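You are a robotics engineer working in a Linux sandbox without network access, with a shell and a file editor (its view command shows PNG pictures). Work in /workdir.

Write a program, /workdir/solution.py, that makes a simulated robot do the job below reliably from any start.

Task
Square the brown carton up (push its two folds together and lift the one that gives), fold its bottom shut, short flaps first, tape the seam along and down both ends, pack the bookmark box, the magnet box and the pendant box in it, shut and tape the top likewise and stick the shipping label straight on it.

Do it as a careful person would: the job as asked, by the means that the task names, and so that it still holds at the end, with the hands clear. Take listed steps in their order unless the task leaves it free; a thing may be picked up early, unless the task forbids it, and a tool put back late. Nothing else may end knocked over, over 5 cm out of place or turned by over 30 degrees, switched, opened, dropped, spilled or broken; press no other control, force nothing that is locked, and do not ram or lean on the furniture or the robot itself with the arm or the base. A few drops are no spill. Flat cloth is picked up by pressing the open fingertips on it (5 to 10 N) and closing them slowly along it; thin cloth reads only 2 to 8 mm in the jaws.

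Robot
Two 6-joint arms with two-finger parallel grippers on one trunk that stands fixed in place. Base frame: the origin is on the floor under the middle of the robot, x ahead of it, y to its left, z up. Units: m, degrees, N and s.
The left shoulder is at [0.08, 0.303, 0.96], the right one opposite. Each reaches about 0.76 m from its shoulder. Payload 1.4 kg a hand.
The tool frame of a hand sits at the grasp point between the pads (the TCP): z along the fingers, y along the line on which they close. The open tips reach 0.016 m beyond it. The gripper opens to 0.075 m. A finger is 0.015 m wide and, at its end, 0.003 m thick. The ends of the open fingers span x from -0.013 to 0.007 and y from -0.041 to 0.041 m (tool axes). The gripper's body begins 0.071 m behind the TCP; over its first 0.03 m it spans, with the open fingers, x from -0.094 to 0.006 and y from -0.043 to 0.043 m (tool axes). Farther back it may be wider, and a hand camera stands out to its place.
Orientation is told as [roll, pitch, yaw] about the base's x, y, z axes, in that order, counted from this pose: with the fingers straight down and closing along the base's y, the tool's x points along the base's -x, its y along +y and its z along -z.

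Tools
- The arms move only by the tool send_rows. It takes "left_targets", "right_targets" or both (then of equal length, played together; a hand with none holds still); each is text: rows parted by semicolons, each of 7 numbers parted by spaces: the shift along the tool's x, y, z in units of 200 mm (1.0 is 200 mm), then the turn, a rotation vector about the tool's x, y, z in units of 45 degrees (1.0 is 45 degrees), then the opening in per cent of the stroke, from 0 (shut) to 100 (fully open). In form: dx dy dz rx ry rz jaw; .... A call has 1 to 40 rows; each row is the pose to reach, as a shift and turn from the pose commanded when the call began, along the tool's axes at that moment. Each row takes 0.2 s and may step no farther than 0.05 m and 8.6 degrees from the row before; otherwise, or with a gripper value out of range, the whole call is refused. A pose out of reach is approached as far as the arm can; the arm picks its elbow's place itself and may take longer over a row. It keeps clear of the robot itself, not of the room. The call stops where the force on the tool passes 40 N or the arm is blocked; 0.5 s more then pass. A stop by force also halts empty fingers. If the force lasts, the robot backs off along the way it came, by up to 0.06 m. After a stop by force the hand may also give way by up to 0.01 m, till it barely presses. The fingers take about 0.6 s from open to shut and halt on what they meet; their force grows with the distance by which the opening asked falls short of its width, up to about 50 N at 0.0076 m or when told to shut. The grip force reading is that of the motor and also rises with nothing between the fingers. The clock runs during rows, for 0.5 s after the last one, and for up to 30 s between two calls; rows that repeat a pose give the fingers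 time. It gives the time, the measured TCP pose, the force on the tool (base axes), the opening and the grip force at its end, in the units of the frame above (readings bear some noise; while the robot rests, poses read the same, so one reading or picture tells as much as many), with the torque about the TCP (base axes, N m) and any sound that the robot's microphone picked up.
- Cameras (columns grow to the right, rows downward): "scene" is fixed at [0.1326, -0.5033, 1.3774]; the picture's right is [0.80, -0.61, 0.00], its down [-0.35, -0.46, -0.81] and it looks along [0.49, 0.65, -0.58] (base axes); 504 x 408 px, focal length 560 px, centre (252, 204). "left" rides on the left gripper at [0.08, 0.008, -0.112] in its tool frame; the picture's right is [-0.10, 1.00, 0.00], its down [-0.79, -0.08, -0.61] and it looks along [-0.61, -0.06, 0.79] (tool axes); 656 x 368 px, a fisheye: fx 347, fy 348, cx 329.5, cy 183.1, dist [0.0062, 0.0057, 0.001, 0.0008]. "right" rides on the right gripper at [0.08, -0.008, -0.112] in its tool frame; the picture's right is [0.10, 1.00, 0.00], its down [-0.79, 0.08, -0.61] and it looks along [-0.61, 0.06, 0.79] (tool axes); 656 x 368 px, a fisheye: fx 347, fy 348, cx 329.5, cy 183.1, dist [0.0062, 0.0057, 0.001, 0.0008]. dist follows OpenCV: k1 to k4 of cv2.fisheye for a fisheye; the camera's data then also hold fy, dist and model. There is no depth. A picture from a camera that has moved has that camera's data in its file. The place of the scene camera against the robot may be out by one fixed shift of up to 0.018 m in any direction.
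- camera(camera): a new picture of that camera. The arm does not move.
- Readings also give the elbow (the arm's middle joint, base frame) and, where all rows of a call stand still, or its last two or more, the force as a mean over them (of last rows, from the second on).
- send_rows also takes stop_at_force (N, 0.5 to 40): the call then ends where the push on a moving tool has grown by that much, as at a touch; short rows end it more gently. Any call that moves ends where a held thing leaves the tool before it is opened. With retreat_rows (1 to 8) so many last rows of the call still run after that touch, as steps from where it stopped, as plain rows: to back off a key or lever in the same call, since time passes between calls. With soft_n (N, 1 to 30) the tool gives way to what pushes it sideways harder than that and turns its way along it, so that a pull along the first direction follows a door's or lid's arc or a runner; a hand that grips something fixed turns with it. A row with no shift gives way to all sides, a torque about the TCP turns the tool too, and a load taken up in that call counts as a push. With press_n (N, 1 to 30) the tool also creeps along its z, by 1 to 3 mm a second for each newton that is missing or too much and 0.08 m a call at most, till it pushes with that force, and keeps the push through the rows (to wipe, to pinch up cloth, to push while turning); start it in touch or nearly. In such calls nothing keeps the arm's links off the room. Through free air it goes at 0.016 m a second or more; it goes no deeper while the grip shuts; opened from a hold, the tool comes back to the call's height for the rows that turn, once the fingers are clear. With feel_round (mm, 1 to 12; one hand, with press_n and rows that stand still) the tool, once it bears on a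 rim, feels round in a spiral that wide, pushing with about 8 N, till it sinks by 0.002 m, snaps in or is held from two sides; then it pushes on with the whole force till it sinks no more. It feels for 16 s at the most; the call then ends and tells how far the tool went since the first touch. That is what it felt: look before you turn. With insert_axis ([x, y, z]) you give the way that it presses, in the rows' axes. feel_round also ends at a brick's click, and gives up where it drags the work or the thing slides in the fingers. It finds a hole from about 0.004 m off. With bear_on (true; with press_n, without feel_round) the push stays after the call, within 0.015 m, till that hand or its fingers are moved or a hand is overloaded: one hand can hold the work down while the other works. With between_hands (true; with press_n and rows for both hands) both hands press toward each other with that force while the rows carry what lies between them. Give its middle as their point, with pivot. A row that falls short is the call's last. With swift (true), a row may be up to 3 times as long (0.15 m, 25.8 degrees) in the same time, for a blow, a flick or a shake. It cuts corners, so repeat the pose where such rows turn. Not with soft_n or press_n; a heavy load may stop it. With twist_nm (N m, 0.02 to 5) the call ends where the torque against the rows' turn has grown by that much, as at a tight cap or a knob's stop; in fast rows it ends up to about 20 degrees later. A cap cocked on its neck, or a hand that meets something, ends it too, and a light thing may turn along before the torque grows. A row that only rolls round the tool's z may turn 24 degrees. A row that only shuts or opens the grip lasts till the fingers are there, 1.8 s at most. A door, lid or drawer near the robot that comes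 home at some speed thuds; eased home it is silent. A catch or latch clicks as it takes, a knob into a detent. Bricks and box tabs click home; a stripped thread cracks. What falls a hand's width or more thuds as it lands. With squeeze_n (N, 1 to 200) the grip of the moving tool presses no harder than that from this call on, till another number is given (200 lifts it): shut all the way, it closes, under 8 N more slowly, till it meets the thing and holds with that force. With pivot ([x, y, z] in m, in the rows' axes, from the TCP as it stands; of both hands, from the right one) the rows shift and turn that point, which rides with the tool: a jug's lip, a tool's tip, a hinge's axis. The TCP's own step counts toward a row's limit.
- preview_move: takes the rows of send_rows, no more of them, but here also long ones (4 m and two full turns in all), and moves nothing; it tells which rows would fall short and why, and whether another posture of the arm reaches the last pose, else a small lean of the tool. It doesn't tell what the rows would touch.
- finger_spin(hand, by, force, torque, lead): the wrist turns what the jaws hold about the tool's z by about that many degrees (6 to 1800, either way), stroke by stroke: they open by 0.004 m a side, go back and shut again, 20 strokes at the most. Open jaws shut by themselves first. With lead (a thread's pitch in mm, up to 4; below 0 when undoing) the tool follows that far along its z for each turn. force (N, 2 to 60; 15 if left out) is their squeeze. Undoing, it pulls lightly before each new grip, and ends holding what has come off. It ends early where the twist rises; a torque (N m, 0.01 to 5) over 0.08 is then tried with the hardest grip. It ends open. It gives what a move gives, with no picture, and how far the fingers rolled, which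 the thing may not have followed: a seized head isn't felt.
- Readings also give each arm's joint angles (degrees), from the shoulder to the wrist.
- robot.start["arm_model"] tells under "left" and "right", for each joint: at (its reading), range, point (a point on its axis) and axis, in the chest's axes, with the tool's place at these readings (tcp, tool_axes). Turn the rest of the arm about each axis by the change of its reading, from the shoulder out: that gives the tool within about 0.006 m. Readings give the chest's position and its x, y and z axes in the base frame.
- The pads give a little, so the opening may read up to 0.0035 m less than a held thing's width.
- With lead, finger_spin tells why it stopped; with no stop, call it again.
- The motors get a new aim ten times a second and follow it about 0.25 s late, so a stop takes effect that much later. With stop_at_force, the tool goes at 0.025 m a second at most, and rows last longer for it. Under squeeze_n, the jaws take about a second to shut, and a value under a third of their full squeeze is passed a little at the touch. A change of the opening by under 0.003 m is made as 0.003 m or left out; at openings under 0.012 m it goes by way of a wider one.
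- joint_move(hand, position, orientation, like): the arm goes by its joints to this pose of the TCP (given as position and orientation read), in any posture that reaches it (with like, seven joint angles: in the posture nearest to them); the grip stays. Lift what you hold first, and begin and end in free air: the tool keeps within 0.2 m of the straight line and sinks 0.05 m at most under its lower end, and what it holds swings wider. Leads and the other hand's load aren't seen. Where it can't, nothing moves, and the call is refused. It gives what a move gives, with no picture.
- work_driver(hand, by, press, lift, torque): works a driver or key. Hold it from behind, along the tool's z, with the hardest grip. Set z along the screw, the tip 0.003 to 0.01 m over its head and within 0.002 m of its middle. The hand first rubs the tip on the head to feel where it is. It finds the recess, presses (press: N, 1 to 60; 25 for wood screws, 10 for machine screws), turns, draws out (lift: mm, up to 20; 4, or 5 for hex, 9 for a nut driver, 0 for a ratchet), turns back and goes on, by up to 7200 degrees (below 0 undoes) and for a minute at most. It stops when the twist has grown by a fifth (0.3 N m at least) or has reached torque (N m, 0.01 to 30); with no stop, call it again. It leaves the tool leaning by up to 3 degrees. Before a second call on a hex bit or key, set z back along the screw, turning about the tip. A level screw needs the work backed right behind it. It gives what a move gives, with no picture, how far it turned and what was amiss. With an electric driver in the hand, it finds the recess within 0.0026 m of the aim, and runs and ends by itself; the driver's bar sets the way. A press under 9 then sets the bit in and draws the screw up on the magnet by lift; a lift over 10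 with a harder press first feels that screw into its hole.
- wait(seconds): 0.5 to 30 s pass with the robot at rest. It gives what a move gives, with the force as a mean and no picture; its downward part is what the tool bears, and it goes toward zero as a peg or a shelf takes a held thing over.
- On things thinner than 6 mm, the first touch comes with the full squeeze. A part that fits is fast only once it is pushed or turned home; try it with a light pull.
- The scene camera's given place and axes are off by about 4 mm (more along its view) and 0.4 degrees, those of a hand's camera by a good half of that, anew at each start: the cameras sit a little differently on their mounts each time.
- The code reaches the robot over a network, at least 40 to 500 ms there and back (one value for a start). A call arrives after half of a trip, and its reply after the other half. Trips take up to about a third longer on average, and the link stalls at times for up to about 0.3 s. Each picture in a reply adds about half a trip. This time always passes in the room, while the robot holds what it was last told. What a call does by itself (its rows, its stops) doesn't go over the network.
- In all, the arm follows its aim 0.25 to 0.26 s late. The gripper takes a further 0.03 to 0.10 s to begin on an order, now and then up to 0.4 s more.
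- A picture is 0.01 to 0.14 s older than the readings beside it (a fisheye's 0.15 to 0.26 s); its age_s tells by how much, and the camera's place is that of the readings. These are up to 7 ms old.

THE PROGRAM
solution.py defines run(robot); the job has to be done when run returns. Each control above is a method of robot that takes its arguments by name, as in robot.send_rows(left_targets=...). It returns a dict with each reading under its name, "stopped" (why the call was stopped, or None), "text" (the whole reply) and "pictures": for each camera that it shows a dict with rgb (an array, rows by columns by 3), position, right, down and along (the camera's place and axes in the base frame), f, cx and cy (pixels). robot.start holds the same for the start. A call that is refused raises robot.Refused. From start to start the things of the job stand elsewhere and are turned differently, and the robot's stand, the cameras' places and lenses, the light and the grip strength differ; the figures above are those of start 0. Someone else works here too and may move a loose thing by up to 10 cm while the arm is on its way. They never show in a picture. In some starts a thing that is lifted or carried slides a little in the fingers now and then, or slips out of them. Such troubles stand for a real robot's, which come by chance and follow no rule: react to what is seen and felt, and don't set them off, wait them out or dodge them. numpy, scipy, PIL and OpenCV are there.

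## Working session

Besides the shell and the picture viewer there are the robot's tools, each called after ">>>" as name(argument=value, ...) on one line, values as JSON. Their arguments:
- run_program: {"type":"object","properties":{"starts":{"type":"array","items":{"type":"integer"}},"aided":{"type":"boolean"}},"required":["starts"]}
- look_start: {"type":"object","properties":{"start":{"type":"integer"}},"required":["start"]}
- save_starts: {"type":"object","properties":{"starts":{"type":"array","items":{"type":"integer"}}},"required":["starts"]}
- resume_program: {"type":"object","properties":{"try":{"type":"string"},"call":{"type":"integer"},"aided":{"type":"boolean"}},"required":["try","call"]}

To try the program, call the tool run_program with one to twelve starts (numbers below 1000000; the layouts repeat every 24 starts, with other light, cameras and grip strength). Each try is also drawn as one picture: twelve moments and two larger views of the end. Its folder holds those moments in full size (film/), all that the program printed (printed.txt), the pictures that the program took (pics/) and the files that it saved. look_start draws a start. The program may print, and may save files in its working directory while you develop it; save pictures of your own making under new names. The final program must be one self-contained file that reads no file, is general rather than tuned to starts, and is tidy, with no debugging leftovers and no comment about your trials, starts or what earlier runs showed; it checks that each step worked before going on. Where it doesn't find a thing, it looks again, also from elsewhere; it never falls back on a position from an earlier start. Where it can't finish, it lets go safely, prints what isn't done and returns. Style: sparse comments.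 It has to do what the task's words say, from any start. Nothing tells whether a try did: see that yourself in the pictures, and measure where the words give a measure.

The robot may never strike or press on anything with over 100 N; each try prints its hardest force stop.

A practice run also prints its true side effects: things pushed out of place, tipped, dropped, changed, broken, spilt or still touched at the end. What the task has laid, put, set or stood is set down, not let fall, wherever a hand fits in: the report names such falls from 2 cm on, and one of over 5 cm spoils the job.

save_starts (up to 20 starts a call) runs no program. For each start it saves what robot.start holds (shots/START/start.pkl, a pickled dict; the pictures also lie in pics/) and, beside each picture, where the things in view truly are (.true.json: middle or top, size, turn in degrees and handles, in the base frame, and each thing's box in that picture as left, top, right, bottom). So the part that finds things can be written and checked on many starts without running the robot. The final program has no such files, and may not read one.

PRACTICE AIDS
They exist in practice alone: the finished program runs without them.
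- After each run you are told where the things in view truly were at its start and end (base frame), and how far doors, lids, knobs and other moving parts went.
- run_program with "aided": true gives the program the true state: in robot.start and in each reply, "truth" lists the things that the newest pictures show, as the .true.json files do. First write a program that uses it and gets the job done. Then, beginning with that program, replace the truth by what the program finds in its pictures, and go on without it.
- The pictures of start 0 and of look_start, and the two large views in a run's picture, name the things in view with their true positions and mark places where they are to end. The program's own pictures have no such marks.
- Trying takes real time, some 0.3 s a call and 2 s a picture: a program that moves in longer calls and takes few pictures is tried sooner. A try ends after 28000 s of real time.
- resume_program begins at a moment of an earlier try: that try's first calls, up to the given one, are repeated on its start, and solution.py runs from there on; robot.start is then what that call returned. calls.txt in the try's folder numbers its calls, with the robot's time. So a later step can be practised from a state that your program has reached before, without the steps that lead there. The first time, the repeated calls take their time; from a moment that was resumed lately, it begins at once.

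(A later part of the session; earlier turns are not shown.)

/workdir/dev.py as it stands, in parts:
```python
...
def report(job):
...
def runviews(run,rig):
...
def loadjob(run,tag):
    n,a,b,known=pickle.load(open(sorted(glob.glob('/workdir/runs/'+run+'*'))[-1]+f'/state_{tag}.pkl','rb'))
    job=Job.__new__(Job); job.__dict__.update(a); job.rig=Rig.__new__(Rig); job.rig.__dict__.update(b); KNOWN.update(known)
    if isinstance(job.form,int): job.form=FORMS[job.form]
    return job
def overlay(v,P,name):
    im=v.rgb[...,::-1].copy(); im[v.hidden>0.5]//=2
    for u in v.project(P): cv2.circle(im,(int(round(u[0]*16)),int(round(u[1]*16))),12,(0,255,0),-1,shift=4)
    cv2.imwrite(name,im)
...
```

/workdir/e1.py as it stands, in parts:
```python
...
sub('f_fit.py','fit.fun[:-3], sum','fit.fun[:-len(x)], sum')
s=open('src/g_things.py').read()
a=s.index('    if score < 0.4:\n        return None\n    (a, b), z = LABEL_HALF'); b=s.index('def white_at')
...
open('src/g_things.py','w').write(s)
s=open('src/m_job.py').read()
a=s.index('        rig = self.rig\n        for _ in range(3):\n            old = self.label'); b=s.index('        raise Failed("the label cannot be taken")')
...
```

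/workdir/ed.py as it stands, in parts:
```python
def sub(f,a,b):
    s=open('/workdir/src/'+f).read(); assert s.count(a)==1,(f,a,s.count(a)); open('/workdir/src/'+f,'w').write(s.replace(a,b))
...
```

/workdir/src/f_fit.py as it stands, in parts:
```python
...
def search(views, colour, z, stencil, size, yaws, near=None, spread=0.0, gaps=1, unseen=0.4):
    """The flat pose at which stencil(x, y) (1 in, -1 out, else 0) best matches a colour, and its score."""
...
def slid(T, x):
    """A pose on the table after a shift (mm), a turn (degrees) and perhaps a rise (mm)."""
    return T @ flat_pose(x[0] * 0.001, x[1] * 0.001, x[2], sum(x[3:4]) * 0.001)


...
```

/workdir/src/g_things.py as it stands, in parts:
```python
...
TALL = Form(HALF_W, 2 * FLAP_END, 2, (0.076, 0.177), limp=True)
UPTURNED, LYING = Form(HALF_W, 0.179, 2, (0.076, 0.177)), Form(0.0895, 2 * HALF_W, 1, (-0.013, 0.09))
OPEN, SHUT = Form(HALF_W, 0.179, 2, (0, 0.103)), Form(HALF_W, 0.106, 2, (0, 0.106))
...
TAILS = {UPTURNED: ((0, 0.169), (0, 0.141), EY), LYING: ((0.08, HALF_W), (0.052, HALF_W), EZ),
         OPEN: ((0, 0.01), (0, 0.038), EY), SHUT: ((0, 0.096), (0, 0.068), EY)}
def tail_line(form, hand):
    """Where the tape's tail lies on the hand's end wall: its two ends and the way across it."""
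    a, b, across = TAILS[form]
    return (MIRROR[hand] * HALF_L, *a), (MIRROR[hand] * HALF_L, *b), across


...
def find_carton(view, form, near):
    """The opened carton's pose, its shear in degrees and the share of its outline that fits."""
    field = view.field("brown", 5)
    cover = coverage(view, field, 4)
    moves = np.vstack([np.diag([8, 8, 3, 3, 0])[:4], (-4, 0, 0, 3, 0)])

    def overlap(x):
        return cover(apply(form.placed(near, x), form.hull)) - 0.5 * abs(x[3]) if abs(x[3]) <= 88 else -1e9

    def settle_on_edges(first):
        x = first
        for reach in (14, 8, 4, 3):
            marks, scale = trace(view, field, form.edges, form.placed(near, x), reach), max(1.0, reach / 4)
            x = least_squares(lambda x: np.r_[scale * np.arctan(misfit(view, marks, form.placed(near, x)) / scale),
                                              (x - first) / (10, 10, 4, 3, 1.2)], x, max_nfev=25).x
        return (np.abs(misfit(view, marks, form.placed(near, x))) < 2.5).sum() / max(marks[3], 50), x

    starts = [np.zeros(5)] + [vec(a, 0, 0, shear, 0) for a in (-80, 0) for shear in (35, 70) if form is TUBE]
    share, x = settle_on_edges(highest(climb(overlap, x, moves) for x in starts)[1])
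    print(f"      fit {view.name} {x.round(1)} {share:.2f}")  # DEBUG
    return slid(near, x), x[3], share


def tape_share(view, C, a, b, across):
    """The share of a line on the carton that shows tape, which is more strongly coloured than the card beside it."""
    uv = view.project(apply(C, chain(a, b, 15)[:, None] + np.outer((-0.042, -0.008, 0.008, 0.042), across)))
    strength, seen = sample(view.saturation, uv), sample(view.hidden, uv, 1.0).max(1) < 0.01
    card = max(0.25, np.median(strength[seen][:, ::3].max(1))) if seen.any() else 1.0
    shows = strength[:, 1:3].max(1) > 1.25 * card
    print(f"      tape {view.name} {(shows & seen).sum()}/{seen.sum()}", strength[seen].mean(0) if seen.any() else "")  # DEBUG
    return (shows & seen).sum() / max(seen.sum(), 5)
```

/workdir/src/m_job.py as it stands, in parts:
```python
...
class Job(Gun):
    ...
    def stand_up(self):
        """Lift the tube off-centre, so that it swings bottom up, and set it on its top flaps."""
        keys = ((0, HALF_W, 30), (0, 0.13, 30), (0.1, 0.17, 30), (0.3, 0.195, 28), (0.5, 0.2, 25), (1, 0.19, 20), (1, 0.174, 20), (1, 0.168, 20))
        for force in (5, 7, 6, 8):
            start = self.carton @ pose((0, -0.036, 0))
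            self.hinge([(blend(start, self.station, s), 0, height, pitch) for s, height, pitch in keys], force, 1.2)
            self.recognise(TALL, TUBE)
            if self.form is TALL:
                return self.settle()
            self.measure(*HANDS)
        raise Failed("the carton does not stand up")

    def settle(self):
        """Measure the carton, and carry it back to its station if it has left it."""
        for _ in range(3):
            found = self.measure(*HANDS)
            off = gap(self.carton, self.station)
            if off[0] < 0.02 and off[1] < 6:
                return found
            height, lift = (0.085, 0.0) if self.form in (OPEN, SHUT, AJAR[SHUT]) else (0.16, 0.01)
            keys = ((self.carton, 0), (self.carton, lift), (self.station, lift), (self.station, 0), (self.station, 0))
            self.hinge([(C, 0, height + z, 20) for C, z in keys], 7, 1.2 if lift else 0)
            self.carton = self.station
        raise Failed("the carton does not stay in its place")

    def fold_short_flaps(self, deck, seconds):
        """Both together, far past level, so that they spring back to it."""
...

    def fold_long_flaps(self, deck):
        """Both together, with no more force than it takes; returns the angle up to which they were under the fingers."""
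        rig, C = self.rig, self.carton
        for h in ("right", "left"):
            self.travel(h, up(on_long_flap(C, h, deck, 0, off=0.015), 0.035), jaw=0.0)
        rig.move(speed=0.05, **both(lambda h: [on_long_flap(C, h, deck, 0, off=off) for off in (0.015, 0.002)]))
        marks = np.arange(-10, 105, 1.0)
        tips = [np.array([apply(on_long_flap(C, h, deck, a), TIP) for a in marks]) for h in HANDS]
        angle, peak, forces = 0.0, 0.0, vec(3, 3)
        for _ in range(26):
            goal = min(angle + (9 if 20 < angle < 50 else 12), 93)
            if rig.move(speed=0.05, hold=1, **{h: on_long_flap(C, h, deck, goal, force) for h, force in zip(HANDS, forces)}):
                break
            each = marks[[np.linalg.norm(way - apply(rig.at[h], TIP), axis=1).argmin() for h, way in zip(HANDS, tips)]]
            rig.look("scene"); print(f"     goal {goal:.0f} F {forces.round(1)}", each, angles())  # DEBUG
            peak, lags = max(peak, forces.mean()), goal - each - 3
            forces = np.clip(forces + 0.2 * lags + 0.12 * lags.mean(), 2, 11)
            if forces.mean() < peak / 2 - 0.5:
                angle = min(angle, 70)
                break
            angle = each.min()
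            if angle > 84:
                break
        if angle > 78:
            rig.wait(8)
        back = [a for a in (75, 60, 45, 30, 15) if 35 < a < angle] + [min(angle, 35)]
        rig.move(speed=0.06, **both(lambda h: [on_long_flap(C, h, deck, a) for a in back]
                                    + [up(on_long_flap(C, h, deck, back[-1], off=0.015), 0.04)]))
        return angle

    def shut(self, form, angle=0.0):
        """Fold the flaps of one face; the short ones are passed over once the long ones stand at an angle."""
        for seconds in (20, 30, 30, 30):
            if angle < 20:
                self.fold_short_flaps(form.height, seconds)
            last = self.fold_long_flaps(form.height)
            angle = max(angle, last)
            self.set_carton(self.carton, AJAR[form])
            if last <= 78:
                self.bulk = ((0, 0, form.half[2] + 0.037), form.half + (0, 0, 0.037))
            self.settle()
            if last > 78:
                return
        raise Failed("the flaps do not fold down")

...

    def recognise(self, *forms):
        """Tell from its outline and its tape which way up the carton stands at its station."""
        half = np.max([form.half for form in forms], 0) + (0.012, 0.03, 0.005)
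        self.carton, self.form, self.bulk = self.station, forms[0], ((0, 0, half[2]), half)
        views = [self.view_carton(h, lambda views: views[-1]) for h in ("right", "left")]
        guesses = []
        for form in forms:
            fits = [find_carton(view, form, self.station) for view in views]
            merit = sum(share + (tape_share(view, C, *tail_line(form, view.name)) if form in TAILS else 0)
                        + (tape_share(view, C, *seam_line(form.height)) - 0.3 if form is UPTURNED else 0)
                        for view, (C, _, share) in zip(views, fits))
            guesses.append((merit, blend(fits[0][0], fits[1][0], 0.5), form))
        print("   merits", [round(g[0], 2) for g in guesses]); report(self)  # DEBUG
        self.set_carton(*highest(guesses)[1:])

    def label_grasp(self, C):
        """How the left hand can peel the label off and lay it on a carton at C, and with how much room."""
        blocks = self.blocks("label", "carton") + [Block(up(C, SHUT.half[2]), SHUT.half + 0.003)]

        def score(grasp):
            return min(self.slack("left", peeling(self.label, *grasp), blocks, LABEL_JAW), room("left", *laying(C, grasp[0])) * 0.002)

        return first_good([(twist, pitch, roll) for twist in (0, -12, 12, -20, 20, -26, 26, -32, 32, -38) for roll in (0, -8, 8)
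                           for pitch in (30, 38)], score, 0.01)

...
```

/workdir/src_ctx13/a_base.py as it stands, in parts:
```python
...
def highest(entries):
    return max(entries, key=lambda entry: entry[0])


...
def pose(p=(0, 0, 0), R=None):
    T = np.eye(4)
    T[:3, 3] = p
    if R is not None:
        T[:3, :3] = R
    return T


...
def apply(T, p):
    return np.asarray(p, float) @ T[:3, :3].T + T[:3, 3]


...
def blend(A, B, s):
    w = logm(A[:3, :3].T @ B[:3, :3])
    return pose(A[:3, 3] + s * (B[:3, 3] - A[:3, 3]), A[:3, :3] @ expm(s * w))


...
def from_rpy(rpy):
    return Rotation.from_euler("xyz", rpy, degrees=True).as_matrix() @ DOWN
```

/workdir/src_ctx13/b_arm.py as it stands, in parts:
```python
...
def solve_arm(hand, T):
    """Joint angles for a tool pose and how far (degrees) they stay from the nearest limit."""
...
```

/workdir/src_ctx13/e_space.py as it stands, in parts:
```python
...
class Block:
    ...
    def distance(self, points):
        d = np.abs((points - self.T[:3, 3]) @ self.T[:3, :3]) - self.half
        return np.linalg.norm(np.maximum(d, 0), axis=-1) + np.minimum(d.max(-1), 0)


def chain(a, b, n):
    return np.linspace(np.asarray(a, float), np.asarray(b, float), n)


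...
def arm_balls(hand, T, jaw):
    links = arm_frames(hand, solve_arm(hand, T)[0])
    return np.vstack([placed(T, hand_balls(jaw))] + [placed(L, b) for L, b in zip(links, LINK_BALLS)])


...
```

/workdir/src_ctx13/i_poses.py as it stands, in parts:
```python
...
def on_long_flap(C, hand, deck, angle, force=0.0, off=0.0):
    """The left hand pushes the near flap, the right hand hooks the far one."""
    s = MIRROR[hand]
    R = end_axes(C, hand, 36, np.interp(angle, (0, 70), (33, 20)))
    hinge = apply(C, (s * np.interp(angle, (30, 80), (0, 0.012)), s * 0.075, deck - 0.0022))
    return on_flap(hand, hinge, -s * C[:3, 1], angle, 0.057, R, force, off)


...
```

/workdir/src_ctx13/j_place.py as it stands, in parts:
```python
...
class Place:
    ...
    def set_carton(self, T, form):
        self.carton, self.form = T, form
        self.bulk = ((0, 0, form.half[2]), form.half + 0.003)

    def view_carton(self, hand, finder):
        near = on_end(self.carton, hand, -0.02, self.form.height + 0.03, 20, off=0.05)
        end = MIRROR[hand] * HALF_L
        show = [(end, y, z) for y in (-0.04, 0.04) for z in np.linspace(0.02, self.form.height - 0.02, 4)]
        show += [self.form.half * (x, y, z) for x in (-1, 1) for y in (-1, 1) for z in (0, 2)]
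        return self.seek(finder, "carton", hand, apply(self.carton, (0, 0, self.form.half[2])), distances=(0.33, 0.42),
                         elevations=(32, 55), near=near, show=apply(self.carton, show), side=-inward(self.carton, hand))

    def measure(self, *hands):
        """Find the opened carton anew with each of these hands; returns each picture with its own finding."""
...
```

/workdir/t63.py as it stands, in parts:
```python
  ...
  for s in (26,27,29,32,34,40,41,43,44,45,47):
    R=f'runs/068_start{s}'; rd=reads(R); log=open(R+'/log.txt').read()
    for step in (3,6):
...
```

```bash
cd /workdir && cat > e2.py <<'E'
from ed import *
sub('m_job.py','for force in (5, 7, 6, 8):','for force in (7, 6, 8, 5):')
sub('g_things.py','''    return slid(near, x), x[3], share''','''    return slid(near, (x[0], x[1], x[2] - x[3] / 2 * (form is TALL))), x[3], share''')
sub('m_job.py','''    def settle(self):
        """Measure the carton, and carry it back to its station if it has left it."""
        for _ in range(3):
            found = self.measure(*HANDS)
            off = gap(self.carton, self.station)
            if off[0] < 0.02 and off[1] < 6:
                return found
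''','''    def astray(self):
        off = gap(self.carton, self.station)
        return off[0] > 0.02 or off[1] > 6

    def settle(self):
        """Measure the carton, and carry it back to its station if it has left it."""
        for _ in range(4):
            found = self.measure(*HANDS)
            if not self.astray():
                return found
''')
sub('m_job.py','''    def fold_long_flaps(self, deck):
        """Both together, with no more force than it takes; returns the angle up to which they were under the fingers."""
        rig, C = self.rig, self.carton
''','''    def fold_long_flaps(self, deck, drift):
        """Both together, following the carton's drift toward the robot; returns the angle up to which the fingers had them."""
        rig, C = self.rig, self.carton

        def at(hand, angle, force=0.0):
            return on_long_flap(C @ pose((0, -drift * angle / 90, 0)), hand, deck, angle, force)

''')
sub('m_job.py','apply(on_long_flap(C, h, deck, a), TIP) for a in marks','apply(at(h, a), TIP) for a in marks')
sub('m_job.py','{h: on_long_flap(C, h, deck, goal, force) for h, force','{h: at(h, goal, force) for h, force')
sub('m_job.py','if forces.mean() < peak / 2 - 0.5:','if forces.mean() < peak / 2 - 0.5 or angle > 55 and forces[1] > forces[0] + 2:')
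sub('m_job.py','lambda h: [on_long_flap(C, h, deck, a) for a in back]\n                                    + [up(','lambda h: [at(h, a) for a in back] + [up(')
sub('m_job.py','''        for seconds in (20, 30, 30, 30):
            if angle < 20:
                self.fold_short_flaps(form.height, seconds)
            last = self.fold_long_flaps(form.height)''','''        for seconds, drift in ((20, 0.003), (30, 0.008), (30, 0.004), (30, 0.011), (30, 0.0)):
            if angle < 20:
                self.fold_short_flaps(form.height, seconds)
            last = self.fold_long_flaps(form.height, drift)''')
sub('m_job.py','''            self.settle()
            if last > 78:
                return
''','''            self.measure(*HANDS)
            if last > 78 and not self.astray():
                return
            self.settle()
''')
s=open('src/m_job.py').read()
a=s.index('    def recognise(self'); b=s.index('    def label_grasp')
s=s[:a]+'''    def recognise(self, *forms):
        """Tell from its outline and its tape which way up the carton stands near its station."""
        half = np.max([form.half for form in forms], 0) + (0.012, 0.03, 0.005)

        def guess(form):
            merit, fits = 0, [find_carton(view, form, near) for view in views]
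            for view, (C, _, share) in zip(views, fits):
                lines = [tail_line(form, view.name)] if form in TAILS else []
                merit += share + sum(tape_marks(view, C, *line) @ (2, -1) / 15 for line in lines)
            print("   merit", round(merit, 2))  # DEBUG
            return merit, blend(fits[0][0], fits[1][0], 0.5), form

        found = self.station
        for _ in range(2):
            self.carton = near = found
            self.form, self.bulk = forms[0], ((0, 0, half[2]), half)
            views = [self.view_carton(h, lambda views: views[-1]) for h in ("right", "left")]
            _, found, form = highest(map(guess, forms))
            if gap(near, found)[0] < 0.04:
                break
        self.set_carton(found, form)
        report(self)  # DEBUG

'''+s[b:]
open('src/m_job.py','w').write(s)
sub('g_things.py','''def tape_share(view, C, a, b, across):
    """The share of a line on the carton that shows tape, which is more strongly coloured than the card beside it."""''','''def tape_marks(view, C, a, b, across):
    """How many of 15 points on a line on the carton show tape, by its stronger colour, and how many are in sight."""''')
sub('g_things.py','''    return (shows & seen).sum() / max(seen.sum(), 5)''','''    return vec((shows & seen).sum(), seen.sum())


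def tape_share(view, C, *line):
    shows, seen = tape_marks(view, C, *line)
    return shows / max(seen, 5)''')
E
python3 e2.py
cat > t64.py <<'E'
from dev import *
import re,io,contextlib
for s in (26,27,32,34,40,41,43,45,47):
    R=f'068_start{s}'; job=loadjob(R,'5'); log=open(f'runs/{R}/log.txt').read()
    vs=list(runviews(R,job.rig)); names=sorted((os.path.basename(f)[:-4] for f in glob.glob(f'runs/{R}/pics/*.png')),key=lambda n:int(n.split('_')[0]))
    # step 6 starts after the scene picture that ends step 5
    nscene=0
    t5=len(re.findall(r'(?m)^(?:\s+goal |== \d|\[#.*(?:short|\d\))|\s+taped|\s+felt)',log[:log.index('== 5 done')+10]))
    pairs=[(a,b) for a,b,c in zip(vs,vs[1:],vs) if a[1].name=='right' and b[1].name=='left' and names[names.index(a[0])-1].endswith('scene')]
    out=''
    for a,b in pairs:
        if not 270<int(a[0].split('_')[0])<420: continue
        ms=[]
        for form in (UPTURNED,LYING,OPEN):
            with contextlib.redirect_stdout(io.StringIO()):
                m=0
                for v in (a[1],b[1]):
                    C,_,sh=find_carton(v,form,job.station); m+=sh+tape_marks(v,C,*tail_line(form,v.name))@(2,-1)/15
            ms.append(round(float(m),1))
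        out+=f' {a[0][:3]}{ms}'
    print(s,out)
E
python3 t64.py; sed -n '/^-- 5/,$p' runs/068_start44/log.txt | grep -v "fit \|roll\|^\[#" | cut -c1-130 | awk '{$1=$1};1' | head -24
```

```text
26  294[-0.6, 1.5, 0.6] 315[-0.0, -0.5, 1.0] 329[-0.2, -0.6, 1.6] 375[0.1, 0.4, 2.8]
27  320[-0.9, 2.0, 0.3] 341[-0.5, -0.0, 1.8] 355[-0.1, -0.4, 1.9] 395[-0.4, 0.7, 2.6]
32  318[-0.7, 1.5, 0.0] 339[-0.4, -0.5, 2.1] 353[0.2, -0.2, 1.4] 388[-0.4, -0.7, 3.4]
34  300[1.8, -0.4, -0.3] 318[-0.7, 2.5, 0.4] 339[-0.3, -0.6, 2.5] 353[-0.4, -0.4, 3.2] 399[0.2, 0.1, 2.1]
40  276[-0.3, 0.1, -0.3] 332[-0.7, 1.5, 0.4] 353[-0.3, -0.5, 1.9] 367[-0.3, -0.3, 1.1] 401[-0.0, -0.2, 1.3]
41  310[-0.6, 1.4, 0.5] 331[-0.4, -0.6, 1.4] 394[0.7, 0.4, 0.8]
43  316[-0.3, -0.7, -0.3] 337[-0.1, -0.4, 1.4] 364[-0.1, -0.4, 2.0] 385[-0.2, -0.4, 0.9] 406[0.1, -0.3, 1.9]
45  274[-0.3, -0.3, -0.3] 333[-0.7, 1.8, 0.3] 354[-0.5, 0.0, 1.3] 368[-0.2, -0.0, 1.5]
47  301[-0.8, 1.8, 0.1] 322[-0.4, -0.5, 1.9] 336[0.1, 0.1, 1.5] 382[0.1, 0.1, 1.2]
-- 5 taping its bottom 14:09:41
steadying (0.0446, 86) [ -0.01 -0.054 -31.599 55.483 -42.968]
taped False kb=24 fb=51 lb=87 lW=91 rb=88
tape left 0/12 [0.32 0.323 0.323 0.337]
tape right 0/15 [0.349 0.351 0.349 0.366]
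tape right 0/14 [0.33 0.263 0.27 0.305]
tape right 0/12 [0.379 0.374 0.347 0.388]
steadying (0.04456344746697057, 86) [ -0.003 -0.049 -32.609 52.243 -39.396]
taped False kb=24 fb=51 lb=88 lW=92 rb=89
travel off right None [0.005 0.685] [ 0.005 -0. -0.002]
tape left 0/12 [0.322 0.321 0.324 0.337]
tape right 0/15 [0.345 0.352 0.35 0.351]
tape right 0/14 [0.319 0.259 0.271 0.27 ]
tape right 0/12 [0.365 0.364 0.355 0.406]
goal 12 F [3. 3.] [20. 20.] kb=24 fb=50 lb=87 lW=90 rb=88
goal 32 F [2. 2.] [37. 38.] kb=25 fb=50 lb=87 lW=90 rb=88
goal 46 F [2. 2.] [49. 49.] kb=28 fb=54 lb=87 lW=90 rb=88
goal 58 F [2. 2.] [58. 56.] kb=31 fb=63 lb=88 lW=90 rb=88
goal 68 F [2. 2.] [67. 63.] kb=32 fb=70 lb=88 lW=90 rb=88
goal 75 F [2. 2.4] [74. 73.] kb=29 fb=51 lb=87 lW=90 rb=88
goal 85 F [2. 2.] [77. 79.] kb=29 fb=51 lb=87 lW=90 rb=88
goal 89 F [3.5 3.1] [82. 81.] kb=32 kt=6 fb=50 lb=87 lW=90 rb=88
goal 93 F [4.8 4.6] [84. 85.] kb=32 kt=6 fb=51 lb=87 lW=90 rb=88
goal 93 F [6.7 6.3] [85. 86.] kb=32 kt=6 fb=51 lb=87 lW=90 rb=88
```

```bash
cd /workdir && echo "--- 45"; sed -n '/^-- 7/,$p' runs/068_start45/log.txt | cut -c1-190 | awk '{$1=$1};1' | head -30; echo "--- 39"; sed -n '/^-- 2/,$p' runs/068_start39/log.txt | cut -c1-200 | awk '{$1=$1};1' | (head -4; tail -4); cat src/e_space.py
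```

```text
--- 45
-- 7 packing the bookmark box 14:15:26
fit right [ 1.5 2.1 0.4 0. -4.4] 0.72
box bookmark 1 0.62 [-1.5 0. -2. ] 1.00
!#344 {'left hand out of reach, approached as far as the arm can': "row 8 (row 8: the arm would meet the robot's body; short by 0.016 m and 4.0 degrees)"}
travel off left out of reach [0.016 4.533] [0.001 0.013 0.01 ]
!#346 {'left hand out of reach, approached as far as the arm can': "row 13 (row 13: the arm would meet the robot's body; short by 0.011 m and 2.0 degrees)"}
travel off left out of reach [0.011 2.143] [0.006 0.004 0.009]
!#348 {'left hand out of reach, approached as far as the arm can': "row 27 (row 27: the arm would meet the robot's body; short by 0.006 m and 1.0 degrees)"}
travel off left out of reach [0.007 0.891] [0.006 0.003 0. ]
!#350 {'left hand out of reach, approached as far as the arm can': "row 20 (row 20: the arm would meet the robot's body; short by 0.021 m and 5.0 degrees)"}
travel off left out of reach [0.022 5.893] [0.006 0.01 0.019]
!#352 {'left hand out of reach, approached as far as the arm can': "row 27 (row 27: the arm would meet the robot's body; short by 0.005 m and 1.0 degrees)"}
travel off left out of reach [0.01 1.398] [ 0.008 -0. 0.006]
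Traceback (most recent call last):
File "/workdir/dev.py", line 94, in devrun
File "/workdir/src/m_job.py", line 419, in attempt
File "/workdir/src/m_job.py", line 442, in <lambda>
File "/workdir/src/k_boxes.py", line 215, in pack
File "/workdir/src/k_boxes.py", line 194, in fetch
File "/workdir/src/k_boxes.py", line 65, in carry
File "/workdir/src/k_boxes.py", line 142, in set_down
File "/workdir/src/j_place.py", line 101, in travel
dev.Failed: the left arm does not get through
[#353 651s] END | l p=[0.328 0.077 0.809] e=[-4. 2. -3.] F=[ 0.3 -1.9 -1.4] o=45.4 | r p=[ 0.366 -0.279 1.033] e=[-1. -0. -2.] F=[-0.2 -0.2 -0.7] o=0.0
carton true-in-frame [-2. -2. 52.] yaw 0.1 z-axis [-1. -0.01 0. ] kb=90 fb=90 lb=90 lW=88 rb=90 | m -2 -4 0.2 | p -1 -1 0.0 | gun -1 2 0.0
--- 39
-- 2 squaring the carton up 14:03:55
!#115 {'left hand out of reach, approached as far as the arm can': "row 1 (row 1: the arm would meet the robot's body; short by 0.004 m and 0.0 degrees)"}
!#116 {'left hand out of reach, approached as far as the arm can': "row 1 (row 1: the arm would meet the robot's body; short by 0.004 m and 0.0 degrees)"}
!#117 {'left hand out of reach, approached as far as the arm can': "row 1 (row 1: the arm would meet the robot's body; short by 0.02 m and 0.0 degrees)"}
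# ---------------------------------------------------------------- clearance

class Block:
    """An obstacle: a box with its pose and half sizes."""

    def __init__(self, T, half):
        self.T, self.half = T, np.asarray(half, float)

    def distance(self, points):
        d = np.abs((points - self.T[:3, 3]) @ self.T[:3, :3]) - self.half
        return np.linalg.norm(np.maximum(d, 0), axis=-1) + np.minimum(d.max(-1), 0)


def chain(a, b, n):
    return np.linspace(np.asarray(a, float), np.asarray(b, float), n)


def hand_balls(jaw):
    """Balls (x, y, z, radius) in tool axes that cover the hand behind its fingertips."""
    parts = [chain((-0.044, 0, -0.1, 0.03), (-0.044, 0, -0.17, 0.036), 4),
             chain((0, 0, -0.135, 0.008), (0.08, 0, -0.112, 0.018), 4)]
    for s in (-1, 1):
        inner, outer = s * (jaw / 2 + 0.003), s * (jaw / 2 + 0.017)
        parts += [chain((0.004, inner, -0.005, 0.005), (0.003, outer, -0.058, 0.006), 4),
                  chain((-0.028, inner, -0.005, 0.004), (-0.048, inner, -0.027, 0.004), 2),
                  chain((-0.074, inner, -0.039, 0.004), (-0.102, inner, -0.05, 0.004), 2),
                  chain((-0.025, outer, -0.058, 0.006), (-0.1, outer, -0.058, 0.006), 4),
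                  chain((-0.002, s * 0.037, -0.077, 0.009), (-0.088, s * 0.037, -0.077, 0.009), 5)]
    return np.vstack(parts)


def hand_hulls(jaw):
    """Corners of the two fingers and of the hand's body, in tool axes."""
    finger = vec((0.008, 0, 0.016), (-0.013, 0, 0.016), (0.008, 0.003, 0.016), (0.008, 0.022, -0.053),
                 (0.008, 0, -0.06), (-0.105, 0, -0.047), (-0.1, 0.022, -0.055)) + (0, jaw / 2, 0)
    body = [(x, y, z) for x in (-0.105, 0.008) for y in (-0.048, 0.048) for z in (-0.068, -0.1)]
    return finger, finger * (1, -1, 1), np.array(body)


def placed(T, balls):
    return np.column_stack([apply(T, balls[:, :3]), balls[:, 3]])


LINK_BALLS = (chain((0, 0, 0.05, 0.048), (0, 0, UPPER, 0.05), 5),
              np.vstack([chain((0, 0, 0.055, 0.048), (0.245, 0, 0.06, 0.042), 6)]),
              chain((0, 0, -0.07, 0.04), (0.06, 0, -0.07, 0.038), 3))


def arm_balls(hand, T, jaw):
    links = arm_frames(hand, solve_arm(hand, T)[0])
    return np.vstack([placed(T, hand_balls(jaw))] + [placed(L, b) for L, b in zip(links, LINK_BALLS)])


def clearance(balls, blocks):
    gaps = [balls[:, 2] - TABLE] + [b.distance(balls[:, :3]) for b in blocks]
    return float((np.min(gaps, 0) - balls[:, 3]).min())


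def apart(a, b):
    d = np.linalg.norm(a[:, None, :3] - b[None, :, :3], axis=-1)
    return float((d - a[:, None, 3] - b[None, :, 3]).min())


def other(hand):
    return HANDS[hand == "left"]


def joint_line(hand, qa, qb, step=4.0):
    n = max(1, math.ceil(np.abs(qb - qa).max() / step))
    return [arm_frames(hand, qa + (qb - qa) * i / n)[-1] for i in range(1, n + 1)]


def free_way(hand, start, goal, blocks, partner, load, jaw, attempt=0, margin=0.02):
    """Poses from start to goal that keep clear of the blocks and the other arm."""
    def gap_at(T):
        balls = np.vstack([arm_balls(hand, T, jaw), placed(T, tip_balls(jaw) if load is None else load)])
        return min(clearance(balls, blocks), apart(balls, partner) - 0.01)

    ends = [(T[:3, 3], gap_at(T) - 0.002) for T in (start, goal)]
    tight = min(5.0, room(hand, start, goal) - 0.2)

    def slack(way, floor):
        worst = 1.0
        for T in way:
            need = min([margin] + [g + 0.3 * norm(T[:3, 3] - p) for p, g in ends])
            worst = min(worst, gap_at(T) - need, (room(hand, T) - tight) * 0.01)
            if worst < floor:
                break
        return worst

    qa, qb = solve_arm(hand, start)[0], solve_arm(hand, goal)[0]
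    lifts = [vec(0, -a, b, 0, 0, 0) for a, b in ((10, 0), (20, 0), (25, 15), (35, 0), (45, 20))]
    plans = [[]] + [via for d in lifts for via in ([(qa + qb) / 2 + d], [qa + d], [qb + d], [qa + d, qb + d])]
    plans, dice = plans[1 + 4 * attempt:] if attempt else plans, np.random.default_rng(attempt)
    for _ in range(150):
        plans.append([q + lifts[dice.integers(4)] + dice.normal(0, 18, 6) for q in (qa, qb)])
    best = (-1.0, None)
    for via in plans:
        stops = [qa] + [np.clip(q, LOW + 6, HIGH - 6) for q in via] + [qb]
        way = [T for a, b in zip(stops, stops[1:]) for T in joint_line(hand, a, b)]
        score = slack(way, best[0])
        if score > best[0]:
            best = (score, way)
        if score >= 0:
            break
    if best[0] < -0.6 * margin:
        raise Failed(f"no free way for the {hand} hand")
    return best[1][:-1] + [goal]


def tip_balls(jaw):
    return np.array([(-0.003, s * (jaw / 2 + 0.002), 0.008, 0.008) for s in (-1, 1)])
```

```bash
cd /workdir && cat src/b_arm.py | sed -n 1,80p; cat > t65.py <<'E'
from dev import *
import re
for R in sorted(glob.glob('runs/0[3-6]*_start*')):
    if not os.path.exists(R+'/texts.txt'): continue
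    last=None
    for blk in re.split(r'(?m)^#',open(R+'/texts.txt').read())[1:]:
        m=re.search(r"(left|right) hand out of reach.*?row (\d+): the arm would meet the robot's body; short by ([\d.]+)",blk)
        if m:
            h=m[1]; g=lambda k:eval(re.search(k+r': (.*)',blk)[1]); T=pose(g(h+'_position'),from_rpy(g(h+'_orientation')))
            if last is not None and gap(last,T)[0]<0.012: continue
            last=T; b=arm_balls(h,T,g(h+'_opening')); d=[(B.distance(b[:,:3])-b[:,3]) for B in BODY]; i=d[0].argmin()
            print(R[5:],h[0],m[3],'q',solve_arm(h,T)[0].round(),'bench %.3f ball %d/%d'%(d[0][i],i,len(b)),b[i,:3],'trunk %.3f'%d[1].min())
E
python3 t65.py | cut -c1-170
cat > t66.py <<'E'
from dev import *
job=loadjob('068_start43','5'); vs=[x for x in runviews('068_start43',job.rig) if 315<int(x[0].split('_')[0])<322]
for n,v in vs:
    C,_,sh=find_carton(v,LYING,job.station); print(n,tape_marks(v,C,*tail_line(LYING,v.name))); overlay(v,np.vstack([apply(C,LYING.edges[:,:3]),apply(C,chain(*tail_line(LYING,v.name)[:2],8))]),f'v/o_{v.name}.png')
E
python3 t66.py; python3 mont.py 2 1 v/o_right.png v/o_left.png
```

```text
# ---------------------------------------------------------------- arm kinematics

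MIRROR = {"left": -1.0, "right": 1.0}
LOW = vec(-148, -88, 2, -88, 2, -118)
HIGH = vec(173, 118, 175, 88, 178, 118)
SHOULDER_Z = 0.96
UPPER, FORE, WRIST = 0.264, math.hypot(0.245, 0.06), 0.074
FORE_BEND = math.atan2(0.245, 0.06)
WRIST_TO_TCP = vec(0.044, 0, 0.1663)
STIFFNESS = vec(300, 300, 300, 13.6, 13.6, 12)


def solve_arm(hand, T):
    """Joint angles for a tool pose and how far (degrees) they stay from the nearest limit."""
    s = MIRROR[hand]
    R = T[:3, :3]
    w = T[:3, 3] - R @ WRIST_TO_TCP - (0.06, -0.3 * s, SHOULDER_Z)
    a1 = math.atan2(w[1], w[0])
    c, n = math.cos(a1), math.sin(a1)
    M = np.array([[c, n, 0], [-n, c, 0], [0, 0, 1]]) @ R @ DOWN
    pitch = math.atan2(M[0, 2], M[2, 2])
    a5 = math.asin(max(-1.0, min(1.0, M[1, 2])))
    a6 = -math.atan2(M[1, 0], M[1, 1])
    r = math.hypot(w[0], w[1]) - 0.02 + WRIST * math.sin(pitch)
    z = w[2] + WRIST * math.cos(pitch)
    d = math.hypot(r, z)
    over = max(0.0, d - (UPPER + FORE - 1e-4))
    d = max(d - over, 0.03)
    inner = math.acos((UPPER ** 2 + d * d - FORE ** 2) / (2 * UPPER * d))
    bend = math.acos((d * d - UPPER ** 2 - FORE ** 2) / (2 * UPPER * FORE))
    a2 = math.atan2(r, z) - inner
    a3 = bend - FORE_BEND
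    q = np.degrees([s * a1, a2, a3, pitch - a2 - a3, s * a5, s * a6]) + (0, 0, 90, 90, 90, 0)
    q[3] = wrap(q[3])
    room = min((q - LOW).min(), (HIGH - q).min(), math.degrees(bend) - 15 - over * 500, (norm(w) - 0.16) * 500)
    return q, float(room)


def arm_frames(hand, q):
    """Poses of the upper arm, the forearm, the wrist's first link and the tool."""
    s = MIRROR[hand]
    R = rot(EZ, s * q[0])
    upper = pose(vec(0.06, -0.3 * s, SHOULDER_Z) + R @ (0.02, 0, 0), R @ rot(EY, q[1]))
    fore = upper @ pose((0, 0, UPPER), rot(EY, q[2] - 90))
    wrist = fore @ pose((0.245, 0, 0.06), rot(EY, q[3] - 90))
    R = rot(EX, -s * (q[4] - 90)) @ rot(EZ, -s * q[5]) @ DOWN
    return upper, fore, wrist, wrist @ pose(R @ WRIST_TO_TCP - (0, 0, WRIST), R)


def room(hand, *poses):
    return min(solve_arm(hand, T)[1] for T in poses)


def within_reach(hand, T):
    q, spare = solve_arm(hand, T)
    if spare >= 1:
        return T
    q = np.clip(q, LOW + 1, HIGH - 1)
    q[2] = max(q[2], 105 - math.degrees(FORE_BEND))
    return arm_frames(hand, q)[-1]


def jacobian(hand, q):
    """Columns: TCP shift (m) and turn (rad) for one radian of each joint."""
    T = arm_frames(hand, q)[-1]
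    J = np.zeros((6, 6))
    for i in range(6):
        U = arm_frames(hand, q + 0.01 * np.eye(6)[i])[-1]
        J[:, i] = np.r_[U[:3, 3] - T[:3, 3], logm(U[:3, :3] @ T[:3, :3].T)] / math.radians(0.01)
    return J


def levers(hand, q):
    """The lever (m) of the hand's weight about each joint, counted from a middle posture."""
    upper, fore, wrist, T = arm_frames(hand, q)
    knuckle = apply(wrist, (0, 0, -WRIST))
    axes = vec(EZ, upper[:3, 1], fore[:3, 1], wrist[:3, 1], -MIRROR[hand] * wrist[:3, 0], MIRROR[hand] * T[:3, 2])
    arms = apply(T, (-0.035, 0, -0.11)) - vec(knuckle, upper[:3, 3], fore[:3, 3], wrist[:3, 3], knuckle, knuckle)
    return axes[:, 1] * arms[:, 0] - axes[:, 0] * arms[:, 1] - (0, 0.35, 0.25, 0.05, 0, 0)

032_start1 r 0.01 q [-24.  11. 166. -35.  28.  33.] bench 0.004 ball 7/56 [ 0.172 -0.263  0.883] trunk 0.169
063_start3 l 0.033 q [ 81.  -7. 118.  26.  88.  60.] bench 0.062 ball 42/56 [0.062 0.287 1.01 ] trunk -0.062
063_start8 r 0.002 q [ -5. -54. 159.  25.  64.  24.] bench 0.040 ball 7/56 [ 0.128 -0.237  0.958] trunk 0.135
063_start8 r 0.003 q [ -4. -64. 159.  25.  65.  23.] bench 0.034 ball 42/56 [ 0.035 -0.298  0.982] trunk 0.136
068_start32 l 0.009 q [ 59.  15. 138. -22. 106.  67.] bench -0.012 ball 7/56 [ 0.156 -0.043  0.888] trunk 0.074
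068_start32 l 0.01 q [ 56.  16. 140. -15. 124.  69.] bench 0.022 ball 7/56 [ 0.19  -0.01   0.845] trunk 0.081
068_start39 l 0.004 q [ 48.  15. 140. -11. 103.  71.] bench 0.021 ball 7/56 [0.189 0.006 0.87 ] trunk 0.101
068_start45 l 0.016 q [ 48.  11. 138.  -0. 108.  24.] bench 0.018 ball 7/56 [0.186 0.113 0.859] trunk 0.101
068_start45 l 0.006 q [ 50.  15. 136.  -2. 112.  29.] bench 0.018 ball 7/56 [0.186 0.093 0.846] trunk 0.096
068_start45 l 0.021 q [ 48.  10. 138.  -1. 109.  32.] bench 0.018 ball 7/56 [0.186 0.095 0.864] trunk 0.103
068_start45 l 0.005 q [ 50.  15. 136.  -2. 113.  29.] bench 0.020 ball 7/56 [0.188 0.09  0.849] trunk 0.095
      fit right [-10.6 -13.5  -4.3   6.4   1. ] 0.68
      tape right 0/15 [0.338 0.32  0.678 0.686]
316_right [ 0. 15.]
      fit left [-11.1  -0.8   3.6  -8.8   0.5] 0.66
      tape left 0/15 [0.366 0.419 0.384 0.384]
319_left [ 0. 15.]
```

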